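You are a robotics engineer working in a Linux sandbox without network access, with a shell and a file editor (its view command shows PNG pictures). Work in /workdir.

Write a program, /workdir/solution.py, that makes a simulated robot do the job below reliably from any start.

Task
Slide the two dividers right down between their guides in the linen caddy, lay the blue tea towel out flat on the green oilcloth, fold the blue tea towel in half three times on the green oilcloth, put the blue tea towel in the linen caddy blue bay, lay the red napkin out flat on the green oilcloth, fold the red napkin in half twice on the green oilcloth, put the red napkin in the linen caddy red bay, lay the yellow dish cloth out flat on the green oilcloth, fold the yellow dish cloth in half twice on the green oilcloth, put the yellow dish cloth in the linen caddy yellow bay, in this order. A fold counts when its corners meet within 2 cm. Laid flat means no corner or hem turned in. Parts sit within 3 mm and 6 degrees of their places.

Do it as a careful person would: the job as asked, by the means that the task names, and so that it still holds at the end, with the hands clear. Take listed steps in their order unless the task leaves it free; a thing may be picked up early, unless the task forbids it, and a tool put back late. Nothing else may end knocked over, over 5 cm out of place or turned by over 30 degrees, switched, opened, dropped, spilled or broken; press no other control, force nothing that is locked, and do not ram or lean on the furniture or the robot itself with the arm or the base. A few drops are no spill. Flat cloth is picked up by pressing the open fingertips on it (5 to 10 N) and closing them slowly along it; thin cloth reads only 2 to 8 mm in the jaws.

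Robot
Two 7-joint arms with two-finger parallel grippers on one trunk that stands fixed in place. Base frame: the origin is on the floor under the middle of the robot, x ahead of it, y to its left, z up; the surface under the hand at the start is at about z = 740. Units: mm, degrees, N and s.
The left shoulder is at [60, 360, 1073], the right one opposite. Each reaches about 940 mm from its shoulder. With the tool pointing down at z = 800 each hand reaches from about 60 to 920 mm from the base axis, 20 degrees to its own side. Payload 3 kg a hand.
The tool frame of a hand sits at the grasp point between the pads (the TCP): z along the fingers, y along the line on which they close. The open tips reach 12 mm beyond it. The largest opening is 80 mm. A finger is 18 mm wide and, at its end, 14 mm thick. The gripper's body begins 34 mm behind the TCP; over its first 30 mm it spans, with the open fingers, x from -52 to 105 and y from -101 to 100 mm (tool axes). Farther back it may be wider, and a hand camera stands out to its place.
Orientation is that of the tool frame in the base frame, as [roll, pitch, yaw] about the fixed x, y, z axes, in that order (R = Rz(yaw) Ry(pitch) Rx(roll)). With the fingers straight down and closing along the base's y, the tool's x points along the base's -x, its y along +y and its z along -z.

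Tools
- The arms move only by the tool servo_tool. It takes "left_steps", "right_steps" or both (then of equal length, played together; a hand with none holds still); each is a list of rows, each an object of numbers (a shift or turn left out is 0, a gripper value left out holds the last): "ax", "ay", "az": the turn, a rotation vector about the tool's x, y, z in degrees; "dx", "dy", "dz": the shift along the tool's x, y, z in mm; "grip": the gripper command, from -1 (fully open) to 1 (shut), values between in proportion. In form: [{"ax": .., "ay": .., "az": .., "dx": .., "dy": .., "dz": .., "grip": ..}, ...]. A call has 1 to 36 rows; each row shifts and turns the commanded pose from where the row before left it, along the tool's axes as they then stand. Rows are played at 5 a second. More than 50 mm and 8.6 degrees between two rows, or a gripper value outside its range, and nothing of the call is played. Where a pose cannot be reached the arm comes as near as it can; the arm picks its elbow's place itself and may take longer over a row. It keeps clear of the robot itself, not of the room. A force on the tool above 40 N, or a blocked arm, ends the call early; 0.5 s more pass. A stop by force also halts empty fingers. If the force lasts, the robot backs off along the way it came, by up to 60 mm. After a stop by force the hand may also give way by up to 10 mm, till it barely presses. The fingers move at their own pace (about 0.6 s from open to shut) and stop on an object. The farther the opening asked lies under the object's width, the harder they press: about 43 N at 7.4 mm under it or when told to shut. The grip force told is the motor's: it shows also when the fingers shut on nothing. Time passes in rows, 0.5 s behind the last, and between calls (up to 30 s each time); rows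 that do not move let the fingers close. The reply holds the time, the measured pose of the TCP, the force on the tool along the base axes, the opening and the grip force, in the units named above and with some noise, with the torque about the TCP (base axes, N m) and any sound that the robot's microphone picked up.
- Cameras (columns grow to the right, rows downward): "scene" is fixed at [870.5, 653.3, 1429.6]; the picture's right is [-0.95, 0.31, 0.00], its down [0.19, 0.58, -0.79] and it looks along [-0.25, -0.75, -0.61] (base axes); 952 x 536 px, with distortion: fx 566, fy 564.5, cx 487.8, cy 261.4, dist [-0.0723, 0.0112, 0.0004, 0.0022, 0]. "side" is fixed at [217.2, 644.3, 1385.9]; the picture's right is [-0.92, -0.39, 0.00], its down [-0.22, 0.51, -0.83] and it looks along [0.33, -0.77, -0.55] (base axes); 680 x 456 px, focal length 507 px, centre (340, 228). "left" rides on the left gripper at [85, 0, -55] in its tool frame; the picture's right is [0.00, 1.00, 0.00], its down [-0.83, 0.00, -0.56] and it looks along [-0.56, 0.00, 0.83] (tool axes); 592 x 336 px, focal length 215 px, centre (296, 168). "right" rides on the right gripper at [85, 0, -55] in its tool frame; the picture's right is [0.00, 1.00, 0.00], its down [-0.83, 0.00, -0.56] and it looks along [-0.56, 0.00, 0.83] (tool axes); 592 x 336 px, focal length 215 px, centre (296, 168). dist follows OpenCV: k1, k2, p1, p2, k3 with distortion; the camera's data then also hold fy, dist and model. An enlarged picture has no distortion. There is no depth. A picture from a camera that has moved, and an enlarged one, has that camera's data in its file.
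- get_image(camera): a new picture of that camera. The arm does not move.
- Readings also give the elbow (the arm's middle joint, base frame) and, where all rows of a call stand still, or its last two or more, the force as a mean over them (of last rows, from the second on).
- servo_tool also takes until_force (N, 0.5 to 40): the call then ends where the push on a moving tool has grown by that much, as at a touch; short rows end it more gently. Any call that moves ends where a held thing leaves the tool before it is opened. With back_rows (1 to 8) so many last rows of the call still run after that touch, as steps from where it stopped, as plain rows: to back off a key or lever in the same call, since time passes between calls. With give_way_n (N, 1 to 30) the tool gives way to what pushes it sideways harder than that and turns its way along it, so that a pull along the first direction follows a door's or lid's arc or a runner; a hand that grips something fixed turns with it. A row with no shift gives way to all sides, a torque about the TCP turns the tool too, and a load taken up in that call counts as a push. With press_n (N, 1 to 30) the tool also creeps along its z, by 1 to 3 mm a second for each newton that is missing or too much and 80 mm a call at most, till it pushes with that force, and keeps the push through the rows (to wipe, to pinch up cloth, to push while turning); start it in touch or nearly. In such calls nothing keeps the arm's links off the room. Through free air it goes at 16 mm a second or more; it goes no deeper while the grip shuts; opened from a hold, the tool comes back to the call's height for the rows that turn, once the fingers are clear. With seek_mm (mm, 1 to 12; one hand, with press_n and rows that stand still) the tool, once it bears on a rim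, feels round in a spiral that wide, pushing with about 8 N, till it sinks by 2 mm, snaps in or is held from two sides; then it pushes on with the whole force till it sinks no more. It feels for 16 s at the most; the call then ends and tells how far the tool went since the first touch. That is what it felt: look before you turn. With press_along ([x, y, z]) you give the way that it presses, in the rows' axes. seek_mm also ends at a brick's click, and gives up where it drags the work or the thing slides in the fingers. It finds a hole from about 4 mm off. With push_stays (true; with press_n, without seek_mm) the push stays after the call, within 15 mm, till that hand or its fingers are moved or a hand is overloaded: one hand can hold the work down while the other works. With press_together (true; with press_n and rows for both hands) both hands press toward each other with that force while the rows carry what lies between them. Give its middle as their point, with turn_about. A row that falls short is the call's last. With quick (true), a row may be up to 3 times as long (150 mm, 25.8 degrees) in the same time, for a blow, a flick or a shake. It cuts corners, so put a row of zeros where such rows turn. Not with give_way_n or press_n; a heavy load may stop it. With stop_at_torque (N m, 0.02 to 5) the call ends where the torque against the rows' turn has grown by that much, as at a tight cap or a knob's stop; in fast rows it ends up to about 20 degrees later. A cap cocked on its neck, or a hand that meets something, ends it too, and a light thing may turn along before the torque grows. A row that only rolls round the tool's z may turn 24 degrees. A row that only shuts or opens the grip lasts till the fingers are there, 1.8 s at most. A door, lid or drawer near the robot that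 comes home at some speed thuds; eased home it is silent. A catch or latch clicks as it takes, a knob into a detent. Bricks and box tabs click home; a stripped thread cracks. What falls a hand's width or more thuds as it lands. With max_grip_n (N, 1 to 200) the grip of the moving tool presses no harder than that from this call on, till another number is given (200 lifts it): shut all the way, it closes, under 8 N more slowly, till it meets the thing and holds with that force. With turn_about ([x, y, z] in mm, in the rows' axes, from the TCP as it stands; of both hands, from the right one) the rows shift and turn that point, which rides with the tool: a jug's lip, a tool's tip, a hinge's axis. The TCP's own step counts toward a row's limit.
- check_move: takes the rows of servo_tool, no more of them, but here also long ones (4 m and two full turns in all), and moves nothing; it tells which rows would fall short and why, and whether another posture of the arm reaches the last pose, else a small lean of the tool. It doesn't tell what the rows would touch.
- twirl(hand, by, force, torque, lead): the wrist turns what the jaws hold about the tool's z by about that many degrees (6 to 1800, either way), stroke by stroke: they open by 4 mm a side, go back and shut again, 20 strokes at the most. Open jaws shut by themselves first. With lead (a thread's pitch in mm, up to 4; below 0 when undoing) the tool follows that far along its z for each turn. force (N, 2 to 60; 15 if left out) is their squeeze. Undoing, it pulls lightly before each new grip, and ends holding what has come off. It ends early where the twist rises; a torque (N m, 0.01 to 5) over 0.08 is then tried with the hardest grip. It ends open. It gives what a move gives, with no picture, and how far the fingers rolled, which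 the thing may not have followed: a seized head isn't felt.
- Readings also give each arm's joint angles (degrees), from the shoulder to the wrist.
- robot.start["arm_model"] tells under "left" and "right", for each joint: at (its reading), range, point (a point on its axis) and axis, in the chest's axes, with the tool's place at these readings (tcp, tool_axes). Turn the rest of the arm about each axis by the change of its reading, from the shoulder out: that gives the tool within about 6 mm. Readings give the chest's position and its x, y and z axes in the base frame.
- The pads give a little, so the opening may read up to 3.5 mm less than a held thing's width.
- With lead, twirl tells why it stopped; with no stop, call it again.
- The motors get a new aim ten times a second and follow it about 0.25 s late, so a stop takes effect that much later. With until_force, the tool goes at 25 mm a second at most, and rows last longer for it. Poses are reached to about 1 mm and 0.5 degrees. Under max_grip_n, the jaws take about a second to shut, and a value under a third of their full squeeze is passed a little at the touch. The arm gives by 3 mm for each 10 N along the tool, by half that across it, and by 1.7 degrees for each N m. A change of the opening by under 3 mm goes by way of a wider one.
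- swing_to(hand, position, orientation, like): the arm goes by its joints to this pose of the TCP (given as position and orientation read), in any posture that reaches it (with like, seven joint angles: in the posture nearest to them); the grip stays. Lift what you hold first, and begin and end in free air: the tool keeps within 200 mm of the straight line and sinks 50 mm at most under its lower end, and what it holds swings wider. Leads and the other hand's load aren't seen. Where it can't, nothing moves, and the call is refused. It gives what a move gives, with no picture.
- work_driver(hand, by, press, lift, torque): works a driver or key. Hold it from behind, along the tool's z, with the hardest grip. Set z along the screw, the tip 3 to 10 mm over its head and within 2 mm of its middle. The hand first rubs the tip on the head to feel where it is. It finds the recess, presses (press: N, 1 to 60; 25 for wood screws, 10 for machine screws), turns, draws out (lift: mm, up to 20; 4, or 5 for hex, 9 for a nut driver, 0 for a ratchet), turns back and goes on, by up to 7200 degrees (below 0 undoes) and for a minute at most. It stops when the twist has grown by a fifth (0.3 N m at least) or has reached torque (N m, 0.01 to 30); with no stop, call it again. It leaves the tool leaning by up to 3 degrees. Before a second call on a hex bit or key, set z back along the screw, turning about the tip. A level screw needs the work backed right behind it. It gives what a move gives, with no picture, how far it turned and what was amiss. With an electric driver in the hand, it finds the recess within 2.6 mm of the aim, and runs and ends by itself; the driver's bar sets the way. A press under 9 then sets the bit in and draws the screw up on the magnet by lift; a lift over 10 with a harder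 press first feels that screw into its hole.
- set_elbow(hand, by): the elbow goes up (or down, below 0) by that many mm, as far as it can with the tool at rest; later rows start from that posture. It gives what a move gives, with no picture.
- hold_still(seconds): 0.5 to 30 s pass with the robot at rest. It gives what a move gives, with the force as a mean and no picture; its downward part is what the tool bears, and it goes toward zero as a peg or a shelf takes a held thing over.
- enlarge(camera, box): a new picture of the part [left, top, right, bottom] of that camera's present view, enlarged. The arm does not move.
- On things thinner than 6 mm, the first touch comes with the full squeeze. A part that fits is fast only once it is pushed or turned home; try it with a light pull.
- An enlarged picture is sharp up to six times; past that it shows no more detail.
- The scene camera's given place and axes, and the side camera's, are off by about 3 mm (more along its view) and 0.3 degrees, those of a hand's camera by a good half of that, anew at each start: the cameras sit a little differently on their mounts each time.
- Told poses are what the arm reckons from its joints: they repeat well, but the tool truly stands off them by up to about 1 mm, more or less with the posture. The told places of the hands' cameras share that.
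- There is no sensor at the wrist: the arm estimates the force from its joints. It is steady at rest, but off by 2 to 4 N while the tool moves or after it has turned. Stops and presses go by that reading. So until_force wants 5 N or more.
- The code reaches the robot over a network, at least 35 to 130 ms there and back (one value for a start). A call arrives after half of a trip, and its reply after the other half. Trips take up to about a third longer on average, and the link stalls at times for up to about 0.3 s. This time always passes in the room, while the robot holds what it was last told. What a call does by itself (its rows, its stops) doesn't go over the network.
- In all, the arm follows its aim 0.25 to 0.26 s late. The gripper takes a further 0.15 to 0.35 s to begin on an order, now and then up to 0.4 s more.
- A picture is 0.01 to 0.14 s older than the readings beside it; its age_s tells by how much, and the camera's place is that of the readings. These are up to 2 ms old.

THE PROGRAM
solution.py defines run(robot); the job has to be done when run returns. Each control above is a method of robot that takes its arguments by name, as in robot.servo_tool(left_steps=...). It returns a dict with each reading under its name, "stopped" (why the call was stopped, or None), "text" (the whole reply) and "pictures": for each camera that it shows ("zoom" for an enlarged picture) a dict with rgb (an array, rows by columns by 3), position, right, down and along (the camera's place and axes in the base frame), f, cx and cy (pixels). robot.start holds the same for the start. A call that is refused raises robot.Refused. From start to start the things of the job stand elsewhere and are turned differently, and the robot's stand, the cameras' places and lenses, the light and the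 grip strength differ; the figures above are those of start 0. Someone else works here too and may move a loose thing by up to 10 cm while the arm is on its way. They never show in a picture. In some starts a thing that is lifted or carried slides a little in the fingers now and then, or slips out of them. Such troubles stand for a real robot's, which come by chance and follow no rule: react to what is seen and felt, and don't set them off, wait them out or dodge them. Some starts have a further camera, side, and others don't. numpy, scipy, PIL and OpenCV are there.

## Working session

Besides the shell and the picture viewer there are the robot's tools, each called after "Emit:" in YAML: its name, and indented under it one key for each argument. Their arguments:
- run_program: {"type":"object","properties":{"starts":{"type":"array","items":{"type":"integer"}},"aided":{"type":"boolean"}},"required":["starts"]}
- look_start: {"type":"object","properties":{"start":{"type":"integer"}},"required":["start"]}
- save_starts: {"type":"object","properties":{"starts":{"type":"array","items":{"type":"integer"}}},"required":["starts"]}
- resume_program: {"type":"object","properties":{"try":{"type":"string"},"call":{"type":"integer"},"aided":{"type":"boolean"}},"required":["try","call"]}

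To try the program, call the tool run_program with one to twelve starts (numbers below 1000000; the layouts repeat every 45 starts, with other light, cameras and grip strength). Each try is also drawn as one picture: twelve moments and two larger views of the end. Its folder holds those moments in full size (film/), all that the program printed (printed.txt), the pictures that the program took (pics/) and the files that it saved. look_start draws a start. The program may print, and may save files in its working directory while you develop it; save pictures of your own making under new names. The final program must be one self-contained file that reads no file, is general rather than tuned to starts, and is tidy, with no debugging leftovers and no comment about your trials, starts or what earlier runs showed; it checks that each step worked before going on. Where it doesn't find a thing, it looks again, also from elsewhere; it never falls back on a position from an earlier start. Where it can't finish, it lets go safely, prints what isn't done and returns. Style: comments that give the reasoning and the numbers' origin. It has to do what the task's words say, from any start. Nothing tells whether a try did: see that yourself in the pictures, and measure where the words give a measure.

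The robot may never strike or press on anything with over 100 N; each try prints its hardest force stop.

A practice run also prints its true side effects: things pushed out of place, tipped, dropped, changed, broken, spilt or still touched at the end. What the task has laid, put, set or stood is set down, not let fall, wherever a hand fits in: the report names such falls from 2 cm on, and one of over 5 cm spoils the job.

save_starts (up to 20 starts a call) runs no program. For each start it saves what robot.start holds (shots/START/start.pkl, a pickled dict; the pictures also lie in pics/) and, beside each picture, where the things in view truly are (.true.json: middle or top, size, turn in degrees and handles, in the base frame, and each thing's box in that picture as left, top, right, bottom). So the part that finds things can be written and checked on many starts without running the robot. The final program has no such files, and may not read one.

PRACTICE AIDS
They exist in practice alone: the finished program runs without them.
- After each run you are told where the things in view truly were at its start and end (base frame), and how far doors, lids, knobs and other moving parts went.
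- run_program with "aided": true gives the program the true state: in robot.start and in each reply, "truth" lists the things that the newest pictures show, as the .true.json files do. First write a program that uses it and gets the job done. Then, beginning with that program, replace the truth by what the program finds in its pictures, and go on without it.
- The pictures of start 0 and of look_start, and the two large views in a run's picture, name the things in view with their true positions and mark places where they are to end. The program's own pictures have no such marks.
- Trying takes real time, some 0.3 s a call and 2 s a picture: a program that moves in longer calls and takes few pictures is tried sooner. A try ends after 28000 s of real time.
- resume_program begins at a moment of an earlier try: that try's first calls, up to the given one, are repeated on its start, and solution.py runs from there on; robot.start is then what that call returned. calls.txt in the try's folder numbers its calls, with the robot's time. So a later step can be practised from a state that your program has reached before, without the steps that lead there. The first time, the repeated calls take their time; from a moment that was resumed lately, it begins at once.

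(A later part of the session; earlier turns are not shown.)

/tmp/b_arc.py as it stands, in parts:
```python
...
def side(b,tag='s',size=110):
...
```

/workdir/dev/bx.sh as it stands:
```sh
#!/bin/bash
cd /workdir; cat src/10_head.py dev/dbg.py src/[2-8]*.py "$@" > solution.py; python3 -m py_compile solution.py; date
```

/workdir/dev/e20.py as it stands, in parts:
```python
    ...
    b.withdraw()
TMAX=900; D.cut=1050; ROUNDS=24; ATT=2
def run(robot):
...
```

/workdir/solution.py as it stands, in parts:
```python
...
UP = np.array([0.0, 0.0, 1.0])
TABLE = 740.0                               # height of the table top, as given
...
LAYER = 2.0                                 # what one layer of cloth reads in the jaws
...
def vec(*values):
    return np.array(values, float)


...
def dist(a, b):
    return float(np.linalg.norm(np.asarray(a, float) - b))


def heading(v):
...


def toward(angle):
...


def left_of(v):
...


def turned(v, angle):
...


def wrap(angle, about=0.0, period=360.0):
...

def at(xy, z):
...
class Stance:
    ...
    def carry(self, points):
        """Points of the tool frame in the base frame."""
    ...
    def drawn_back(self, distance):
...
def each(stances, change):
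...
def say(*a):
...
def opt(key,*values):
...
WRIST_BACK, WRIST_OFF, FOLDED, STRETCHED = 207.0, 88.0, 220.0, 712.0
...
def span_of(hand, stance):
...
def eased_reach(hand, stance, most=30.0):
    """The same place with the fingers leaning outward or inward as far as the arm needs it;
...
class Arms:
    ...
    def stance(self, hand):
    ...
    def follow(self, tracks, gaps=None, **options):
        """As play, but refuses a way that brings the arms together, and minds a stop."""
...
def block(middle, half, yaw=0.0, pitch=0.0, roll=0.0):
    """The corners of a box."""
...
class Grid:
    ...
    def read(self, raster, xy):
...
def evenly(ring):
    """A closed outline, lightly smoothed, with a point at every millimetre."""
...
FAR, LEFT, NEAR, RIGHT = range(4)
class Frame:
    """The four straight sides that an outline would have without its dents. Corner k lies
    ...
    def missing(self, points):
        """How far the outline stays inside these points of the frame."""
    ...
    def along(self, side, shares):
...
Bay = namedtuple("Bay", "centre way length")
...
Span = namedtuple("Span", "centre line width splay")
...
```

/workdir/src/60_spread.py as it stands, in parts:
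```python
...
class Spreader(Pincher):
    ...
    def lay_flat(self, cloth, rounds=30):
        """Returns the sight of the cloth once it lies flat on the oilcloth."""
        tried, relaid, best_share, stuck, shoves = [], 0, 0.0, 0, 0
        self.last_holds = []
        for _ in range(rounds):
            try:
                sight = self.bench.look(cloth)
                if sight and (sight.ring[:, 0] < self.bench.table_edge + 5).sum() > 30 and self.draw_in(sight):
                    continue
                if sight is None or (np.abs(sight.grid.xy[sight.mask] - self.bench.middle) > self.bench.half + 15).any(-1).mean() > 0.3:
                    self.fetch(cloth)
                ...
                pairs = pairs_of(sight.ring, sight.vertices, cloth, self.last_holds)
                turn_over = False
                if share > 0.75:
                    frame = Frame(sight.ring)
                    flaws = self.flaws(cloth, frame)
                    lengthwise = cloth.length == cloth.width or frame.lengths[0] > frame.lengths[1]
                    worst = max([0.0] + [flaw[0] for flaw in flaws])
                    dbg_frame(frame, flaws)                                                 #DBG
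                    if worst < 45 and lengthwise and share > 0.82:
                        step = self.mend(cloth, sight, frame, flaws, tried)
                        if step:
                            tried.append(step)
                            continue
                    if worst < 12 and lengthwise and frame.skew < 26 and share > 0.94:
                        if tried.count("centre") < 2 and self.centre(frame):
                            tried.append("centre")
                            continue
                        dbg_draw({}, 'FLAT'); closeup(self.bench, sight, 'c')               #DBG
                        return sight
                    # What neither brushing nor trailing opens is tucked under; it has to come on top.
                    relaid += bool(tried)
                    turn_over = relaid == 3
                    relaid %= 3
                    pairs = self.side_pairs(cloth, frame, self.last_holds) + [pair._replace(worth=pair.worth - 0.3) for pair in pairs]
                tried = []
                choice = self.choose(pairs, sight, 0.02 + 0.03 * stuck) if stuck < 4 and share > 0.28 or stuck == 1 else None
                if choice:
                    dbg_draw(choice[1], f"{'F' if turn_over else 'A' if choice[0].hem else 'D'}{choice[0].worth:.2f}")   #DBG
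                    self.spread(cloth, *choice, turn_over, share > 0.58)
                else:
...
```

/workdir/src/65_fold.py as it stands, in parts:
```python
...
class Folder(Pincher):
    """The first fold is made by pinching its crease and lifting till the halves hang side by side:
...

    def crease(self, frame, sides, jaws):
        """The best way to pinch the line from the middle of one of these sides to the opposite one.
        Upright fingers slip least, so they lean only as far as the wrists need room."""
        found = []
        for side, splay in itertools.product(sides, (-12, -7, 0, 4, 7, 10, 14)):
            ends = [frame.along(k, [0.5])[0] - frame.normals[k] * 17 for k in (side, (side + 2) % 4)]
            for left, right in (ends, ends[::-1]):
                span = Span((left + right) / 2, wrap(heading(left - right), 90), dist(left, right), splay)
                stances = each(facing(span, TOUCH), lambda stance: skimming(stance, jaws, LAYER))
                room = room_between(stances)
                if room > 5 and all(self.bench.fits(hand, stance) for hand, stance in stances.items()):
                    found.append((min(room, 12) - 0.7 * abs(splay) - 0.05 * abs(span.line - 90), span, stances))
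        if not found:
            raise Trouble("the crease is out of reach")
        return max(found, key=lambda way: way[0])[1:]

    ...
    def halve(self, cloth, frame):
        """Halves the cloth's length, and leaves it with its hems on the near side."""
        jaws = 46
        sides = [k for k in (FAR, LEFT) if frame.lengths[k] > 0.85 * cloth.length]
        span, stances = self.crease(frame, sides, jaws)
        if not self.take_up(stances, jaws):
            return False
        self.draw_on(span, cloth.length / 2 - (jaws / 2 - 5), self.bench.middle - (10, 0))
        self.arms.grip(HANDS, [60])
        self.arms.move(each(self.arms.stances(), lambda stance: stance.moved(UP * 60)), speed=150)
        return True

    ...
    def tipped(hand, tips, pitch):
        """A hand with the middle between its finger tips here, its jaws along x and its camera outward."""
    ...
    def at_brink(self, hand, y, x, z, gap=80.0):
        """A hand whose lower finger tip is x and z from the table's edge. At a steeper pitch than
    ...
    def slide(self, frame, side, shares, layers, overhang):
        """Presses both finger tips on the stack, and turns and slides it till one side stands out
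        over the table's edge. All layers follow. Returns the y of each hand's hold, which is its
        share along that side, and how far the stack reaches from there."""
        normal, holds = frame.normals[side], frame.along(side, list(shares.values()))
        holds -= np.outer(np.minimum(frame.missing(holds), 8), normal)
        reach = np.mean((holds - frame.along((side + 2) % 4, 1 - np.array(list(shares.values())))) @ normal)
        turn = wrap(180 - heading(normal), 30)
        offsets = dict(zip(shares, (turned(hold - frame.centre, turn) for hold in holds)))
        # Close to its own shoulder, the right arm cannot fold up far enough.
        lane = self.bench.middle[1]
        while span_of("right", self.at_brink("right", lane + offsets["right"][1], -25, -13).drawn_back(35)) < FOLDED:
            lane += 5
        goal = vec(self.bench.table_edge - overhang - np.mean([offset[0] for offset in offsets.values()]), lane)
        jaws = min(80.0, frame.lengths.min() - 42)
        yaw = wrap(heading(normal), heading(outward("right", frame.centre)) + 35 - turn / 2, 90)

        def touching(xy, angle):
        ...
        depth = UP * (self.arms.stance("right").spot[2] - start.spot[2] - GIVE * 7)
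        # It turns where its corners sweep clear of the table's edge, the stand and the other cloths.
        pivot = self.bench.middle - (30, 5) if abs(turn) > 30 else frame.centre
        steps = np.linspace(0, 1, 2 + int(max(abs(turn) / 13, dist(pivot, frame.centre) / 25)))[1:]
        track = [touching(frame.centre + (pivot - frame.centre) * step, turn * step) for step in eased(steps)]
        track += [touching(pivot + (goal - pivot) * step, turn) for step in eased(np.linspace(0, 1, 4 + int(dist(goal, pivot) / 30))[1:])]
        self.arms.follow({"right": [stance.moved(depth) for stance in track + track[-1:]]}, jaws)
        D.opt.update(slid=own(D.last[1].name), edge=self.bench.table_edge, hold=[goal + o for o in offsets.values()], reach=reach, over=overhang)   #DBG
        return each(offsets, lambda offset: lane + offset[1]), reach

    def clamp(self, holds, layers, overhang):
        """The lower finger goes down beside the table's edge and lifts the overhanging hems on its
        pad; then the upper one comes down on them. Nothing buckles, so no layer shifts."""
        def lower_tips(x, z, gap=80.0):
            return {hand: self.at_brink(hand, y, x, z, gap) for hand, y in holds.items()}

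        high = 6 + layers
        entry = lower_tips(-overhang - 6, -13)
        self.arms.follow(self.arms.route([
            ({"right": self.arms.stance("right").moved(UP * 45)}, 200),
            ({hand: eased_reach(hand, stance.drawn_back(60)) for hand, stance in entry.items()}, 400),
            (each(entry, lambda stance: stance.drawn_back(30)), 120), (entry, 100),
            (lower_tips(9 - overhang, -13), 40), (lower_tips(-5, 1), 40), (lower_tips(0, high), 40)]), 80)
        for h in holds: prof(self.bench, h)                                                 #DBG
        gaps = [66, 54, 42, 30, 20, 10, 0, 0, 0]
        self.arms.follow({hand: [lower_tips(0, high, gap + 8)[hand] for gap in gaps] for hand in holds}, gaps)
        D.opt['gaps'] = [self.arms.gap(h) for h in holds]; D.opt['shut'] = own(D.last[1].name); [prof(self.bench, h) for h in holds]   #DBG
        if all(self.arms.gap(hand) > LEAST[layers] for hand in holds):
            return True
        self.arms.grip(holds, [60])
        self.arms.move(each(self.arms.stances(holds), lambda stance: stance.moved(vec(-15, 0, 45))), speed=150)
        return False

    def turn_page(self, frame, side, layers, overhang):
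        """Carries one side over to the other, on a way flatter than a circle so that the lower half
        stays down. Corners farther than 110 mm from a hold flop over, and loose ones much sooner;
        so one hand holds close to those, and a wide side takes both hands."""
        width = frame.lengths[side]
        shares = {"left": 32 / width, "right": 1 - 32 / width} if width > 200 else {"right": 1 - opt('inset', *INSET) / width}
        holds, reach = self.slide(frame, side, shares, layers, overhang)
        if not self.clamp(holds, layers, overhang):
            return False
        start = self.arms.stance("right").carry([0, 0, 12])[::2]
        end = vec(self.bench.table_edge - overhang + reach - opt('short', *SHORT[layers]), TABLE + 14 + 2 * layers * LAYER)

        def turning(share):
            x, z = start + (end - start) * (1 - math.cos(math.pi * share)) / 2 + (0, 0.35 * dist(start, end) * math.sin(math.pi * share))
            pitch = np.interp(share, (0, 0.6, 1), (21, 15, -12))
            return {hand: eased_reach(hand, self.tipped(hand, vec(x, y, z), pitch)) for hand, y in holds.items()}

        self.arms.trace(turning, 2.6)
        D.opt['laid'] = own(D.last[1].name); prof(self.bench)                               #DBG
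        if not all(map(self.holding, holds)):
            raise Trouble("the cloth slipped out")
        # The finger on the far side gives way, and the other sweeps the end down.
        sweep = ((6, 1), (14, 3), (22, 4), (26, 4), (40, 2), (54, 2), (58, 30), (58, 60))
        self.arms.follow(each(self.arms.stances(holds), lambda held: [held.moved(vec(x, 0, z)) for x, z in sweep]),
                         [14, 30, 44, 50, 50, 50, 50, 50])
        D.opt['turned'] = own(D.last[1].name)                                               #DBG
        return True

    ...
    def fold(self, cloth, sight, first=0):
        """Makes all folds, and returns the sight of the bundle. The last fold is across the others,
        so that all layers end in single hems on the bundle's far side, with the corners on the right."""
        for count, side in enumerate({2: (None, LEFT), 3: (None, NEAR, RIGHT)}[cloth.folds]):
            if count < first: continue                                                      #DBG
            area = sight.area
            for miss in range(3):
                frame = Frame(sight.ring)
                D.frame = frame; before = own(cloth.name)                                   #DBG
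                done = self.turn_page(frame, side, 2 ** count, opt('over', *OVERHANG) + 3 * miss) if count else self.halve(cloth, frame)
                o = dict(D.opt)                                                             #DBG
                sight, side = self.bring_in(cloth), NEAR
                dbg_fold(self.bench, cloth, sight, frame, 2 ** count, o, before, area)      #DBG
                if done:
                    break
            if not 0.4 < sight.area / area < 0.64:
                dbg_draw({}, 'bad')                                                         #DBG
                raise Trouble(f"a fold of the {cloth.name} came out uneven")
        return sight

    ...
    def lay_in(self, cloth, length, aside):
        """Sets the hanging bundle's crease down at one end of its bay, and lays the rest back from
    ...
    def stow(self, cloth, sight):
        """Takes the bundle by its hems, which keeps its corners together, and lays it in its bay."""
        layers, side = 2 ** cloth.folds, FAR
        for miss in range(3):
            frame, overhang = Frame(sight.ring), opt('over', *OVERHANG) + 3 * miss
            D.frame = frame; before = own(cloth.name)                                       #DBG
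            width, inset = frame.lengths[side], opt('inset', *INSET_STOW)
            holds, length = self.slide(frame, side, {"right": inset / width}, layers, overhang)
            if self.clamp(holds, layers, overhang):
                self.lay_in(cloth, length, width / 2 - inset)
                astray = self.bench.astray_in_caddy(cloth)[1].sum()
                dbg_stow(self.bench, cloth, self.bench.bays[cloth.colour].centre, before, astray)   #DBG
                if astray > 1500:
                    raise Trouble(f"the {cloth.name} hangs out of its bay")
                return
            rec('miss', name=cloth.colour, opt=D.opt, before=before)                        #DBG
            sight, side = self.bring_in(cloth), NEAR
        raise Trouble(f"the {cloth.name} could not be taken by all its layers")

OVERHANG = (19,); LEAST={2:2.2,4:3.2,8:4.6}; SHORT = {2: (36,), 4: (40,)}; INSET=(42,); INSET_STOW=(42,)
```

View /workdir/view/a.png

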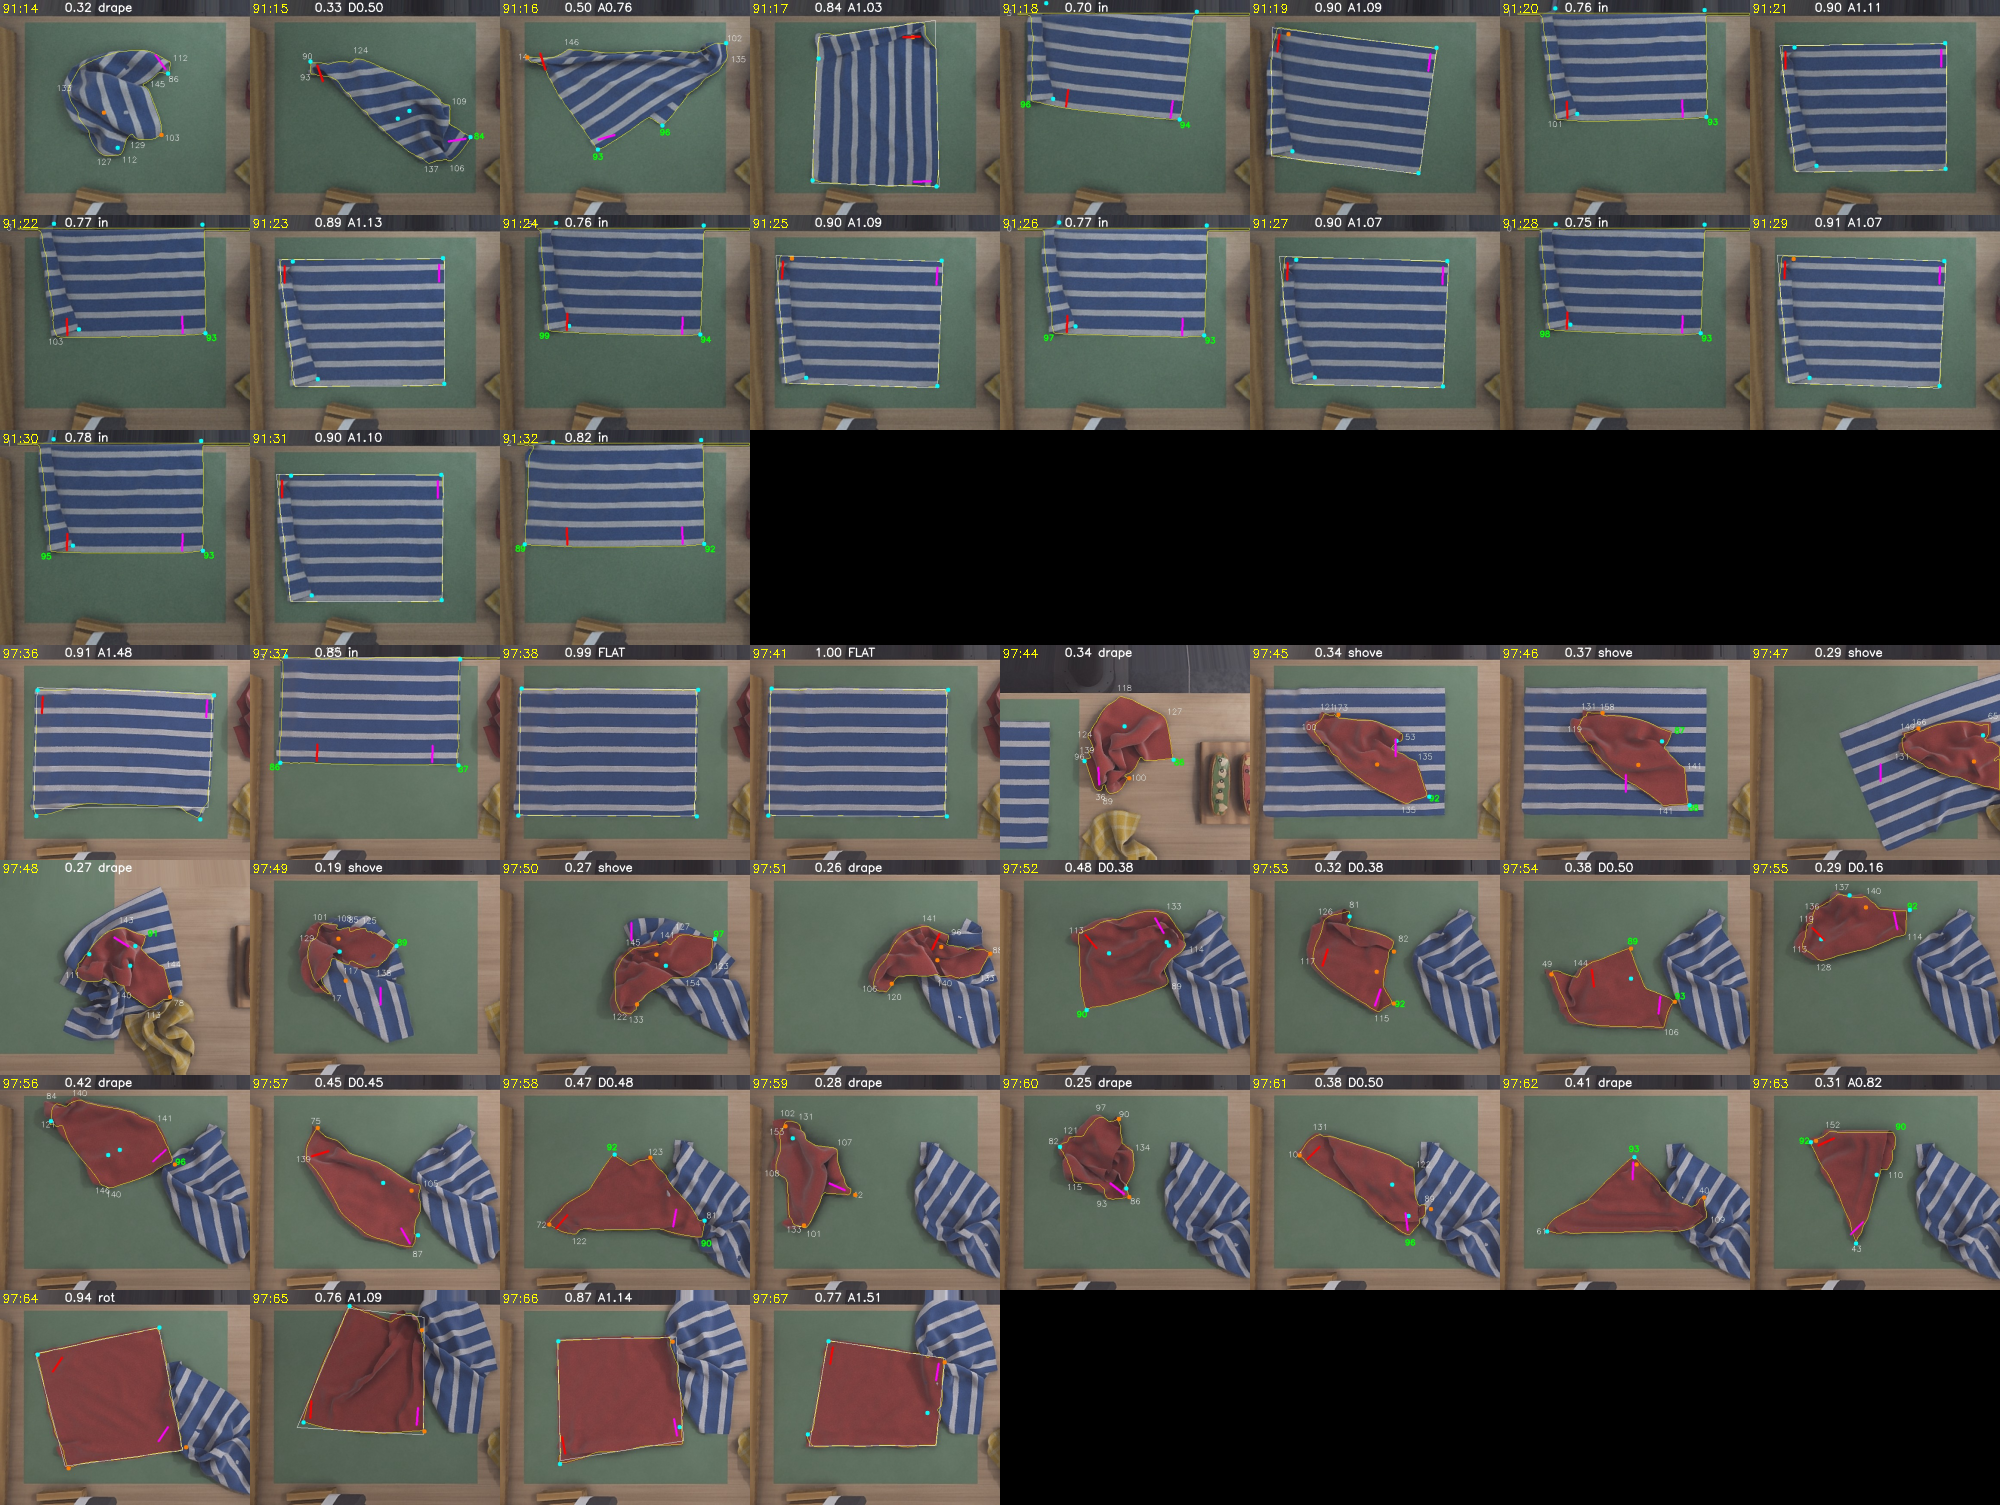

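```bash
cd /workdir; python3 - <<'E'
def sub(f,a,b):
    s=open(f).read(); assert s.count(a)==1,(f,a,s.count(a)); open(f,'w').write(s.replace(a,b))
f='src/60_spread.py'
sub(f,"tried, relaid, best_share, stuck, shoves = [], 0, 0.0, 0, 0","tried, relaid, best_share, stuck, shoves, mendable = [], 0, 0.0, 0, 0, 45")
sub(f,"if worst < 45 and lengthwise and share > 0.82:","if worst < mendable and lengthwise and share > 0.82:")
sub(f,"""                    relaid += bool(tried)
""","""                    mendable = 75 if lengthwise and share > 0.85 else mendable
                    relaid += bool(tried)
""")
f='src/65_fold.py'
sub(f,'''        over the table's edge. All layers follow. Returns the y of each hand's hold, which is its
        share along that side, and how far the stack reaches from there."""
        normal, holds = frame.normals[side], frame.along(side, list(shares.values()))
        holds -= np.outer(np.minimum(frame.missing(holds), 8), normal)
        reach = np.mean((holds - frame.along((side + 2) % 4, 1 - np.array(list(shares.values())))) @ normal)
        turn = wrap(180 - heading(normal), 30)
''','''        over the table's edge. All layers follow. Returns the y of each hand's hold, which is its
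        share along that side, and the way from there to the opposite side."""
        normal, holds = frame.normals[side], frame.along(side, list(shares.values()))
        holds -= np.outer(np.minimum(frame.missing(holds), 8), normal)
        reach = (frame.along((side + 2) % 4, 1 - np.array(list(shares.values()))) - holds).mean(0)
        # The longer sides tell the stack's direction best.
        turn = wrap(-heading(reach * np.linalg.norm(reach) - normal * frame.lengths[side] ** 2), 30)
''')
sub(f,"return each(offsets, lambda offset: lane + offset[1]), reach","return each(offsets, lambda offset: lane + offset[1]), turned(reach, turn)")
sub(f,'''        start = self.arms.stance("right").carry([0, 0, 12])[::2]
        end = vec(self.bench.table_edge - overhang + reach - opt('short', *SHORT[layers]), TABLE + 14 + 2 * layers * LAYER)

        def turning(share):
            x, z = start + (end - start) * (1 - math.cos(math.pi * share)) / 2 + (0, 0.35 * dist(start, end) * math.sin(math.pi * share))
            pitch = np.interp(share, (0, 0.6, 1), (21, 15, -12))
            return {hand: eased_reach(hand, self.tipped(hand, vec(x, y, z), pitch)) for hand, y in holds.items()}
''','''        start = self.arms.stance("right").carry([0, 0, 12]) * (1, 0, 1)
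        end = at(reach + (self.bench.table_edge - overhang - opt('short', *SHORT[layers if len(holds) == 1 else 0]), 0), TABLE + 14 + 2 * layers * LAYER)

        def turning(share):
            tips = start + (end - start) * (1 - math.cos(math.pi * share)) / 2 + UP * 0.35 * dist(start, end) * math.sin(math.pi * share)
            pitch = np.interp(share, (0, 0.6, 1), (21, 15, -12))
            return {hand: eased_reach(hand, self.tipped(hand, tips + (0, y, 0), pitch)) for hand, y in holds.items()}
''')
sub(f,"holds, length = self.slide(frame, side, {\"right\": inset / width}, layers, overhang)","holds, reach = self.slide(frame, side, {\"right\": inset / width}, layers, overhang)")
sub(f,"self.lay_in(cloth, length, width / 2 - inset)","self.lay_in(cloth, reach[0], width / 2 - inset)")
sub(f,'''    def crease(self, frame, sides, jaws):''','''    def crease(self, frame, sides, jaws, bias):''')
sub(f,'''                span = Span((left + right) / 2, wrap(heading(left - right), 90), dist(left, right), splay)
''','''                line = wrap(heading(left - right), 90)
                span = Span((left + right) / 2 + bias * left_of(toward(line)), line, dist(left, right), splay)
''')
sub(f,'''        span, stances = self.crease(frame, sides, jaws)
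''','''        # When the towel's hems are turned over next, the inner one gains 14 mm on the outer.
        span, stances = self.crease(frame, sides, jaws, opt('bias', 3.0) if cloth.folds == 3 else 0.0)
''')
sub(f,'''            area = sight.area
            for miss in range(3):''','''            area = sight.area
            size = {2: ((1, 2), (2, 2)), 3: ((1, 2), (1, 4), (2, 4))}[cloth.folds][count]
            for miss in range(3):''')
sub(f,'''            if not 0.4 < sight.area / area < 0.64:
''','''            frame = Frame(sight.ring)
            excess = frame.lengths - np.tile(vec(cloth.width, cloth.length) / size, 2)
            say('excess', excess, frame.missing(frame.corners))                             #DBG
            if not 0.4 < sight.area / area < 0.64 or (excess > ((16, 9, 16, 9) if count == 0 else 24)).any():
''')
sub(f,"OVERHANG = (19,); LEAST={2:2.2,4:3.2,8:4.6}; SHORT = {2: (36,), 4: (40,)}; INSET=(42,); INSET_STOW=(42,)","OVERHANG = (19,22); LEAST={2:2.2,4:3.2,8:4.6}; SHORT = {0:(32,), 2: (36,), 4: (40,)}; INSET=(42,); INSET_STOW=(36,46)")
E
sed -i 's/TMAX=900; D.cut=1050; ROUNDS=24; ATT=2/TMAX=950; D.cut=1100; ROUNDS=24; ATT=3/' dev/e20.py; dev/bx.sh dev/e20.py; python3 dev/undef.py 2>&1 | grep -v "unused local" | head
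cat > /tmp/t.py <<'E'
import sys; sys.argv=['x']
exec(open('/workdir/solution.py').read())
# kinematic dry run of the crease search in all layouts
class B(Bench):
    def __init__(s,O):
        s.middle=vec(*O); s.half=vec(200,235); s.table_edge=O[0]-215; s.arms=None; C=s.middle+(83,-355); s.bays={'blue':Bay(C+(-178,0),vec(1,0),134),'yellow':Bay(C+(-18,0),vec(1,0),150),'red':Bay(C+(160,0),vec(1,0),170)}
for O in ((471,-90),(521,-140),(521,-90),(521,-40),(571,-90),(571,-40)):
    b=B(O); fo=Folder(b); out=[]
    for dx,dy,a in ((-15,0,0),(30,0,0),(48,-15,0),(48,15,0),(-48,-15,0),(0,0,5),(0,0,-5),(25,-5,4),(25,-5,-4)):
        c=block(at(b.middle+(dx,dy),0),(147,207,0),a)[[0,4,6,2],:2]; ring=evenly(np.vstack([np.linspace(c[i],c[(i+1)%4],300) for i in range(4)])); F=Frame(ring)
        try: sp,st=fo.crease(F,[FAR],46,3); out.append((round(sp.line),sp.splay))
        except Trouble: out.append(None)
    lanes=[]
    for off in (-115,-30,25):
        lane=O[1]
        while span_of("right", fo.at_brink("right", lane + off, -25, -13).drawn_back(35)) < FOLDED: lane+=5
        lanes.append(lane-O[1])
    print(O,out,lanes)
E
cd /tmp; python3 /tmp/t.py
```

```text
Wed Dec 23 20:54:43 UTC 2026
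unused methods []
unused globals ['dbg_turned', 'run']
unknown attrs []
(471, -90) [(0, 0), (0, 0), (0, 0), (0, 0), (0, 0), (5, 0), (-5, 0), (4, 0), (-4, 0)] [100, 15, 0]
(521, -140) [(0, 0), (180, 7), (180, 10), (180, 7), (0, 0), (5, 0), (-5, 0), (4, 0), (176, 4)] [115, 30, 0]
(521, -90) [(0, 0), (0, 0), (0, 0), (0, 0), (0, 0), (5, 0), (-5, 0), (4, 0), (-4, 0)] [65, 0, 0]
(521, -40) [(0, 0), (0, 0), (0, 0), (0, 0), (0, 0), (5, 0), (-5, 0), (4, 0), (-4, 0)] [15, 0, 0]
(571, -90) [(0, 0), (180, 7), (180, 7), (180, 7), (0, 0), (5, 0), (-5, 0), (4, -7), (176, 4)] [5, 0, 0]
(571, -40) [(0, 0), (0, 0), (180, 4), (0, 0), (0, 0), (5, 0), (-5, 0), (4, 0), (-4, 0)] [0, 0, 0]
```

```bash
cd /workdir; sed -i 's/-25, -13).drawn_back(35)) < FOLDED:/-25, -13).drawn_back(25)) < FOLDED - 10:/; s/(each(entry, lambda stance: stance.drawn_back(30)), 120)/(each(entry, lambda stance: stance.drawn_back(25)), 120)/' src/65_fold.py; dev/bx.sh dev/e20.py; sed -i 's/drawn_back(35)) < FOLDED/drawn_back(25)) < FOLDED-10/' /tmp/t.py; cd /tmp; python3 /tmp/t.py | sed 's/\[.*\] \[/[/'
```

```text
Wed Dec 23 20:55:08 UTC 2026
(471, -90) [80, 0, 0]
(521, -140) [90, 5, 0]
(521, -90) [40, 0, 0]
(521, -40) [0, 0, 0]
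(571, -90) [0, 0, 0]
(571, -40) [0, 0, 0]
```

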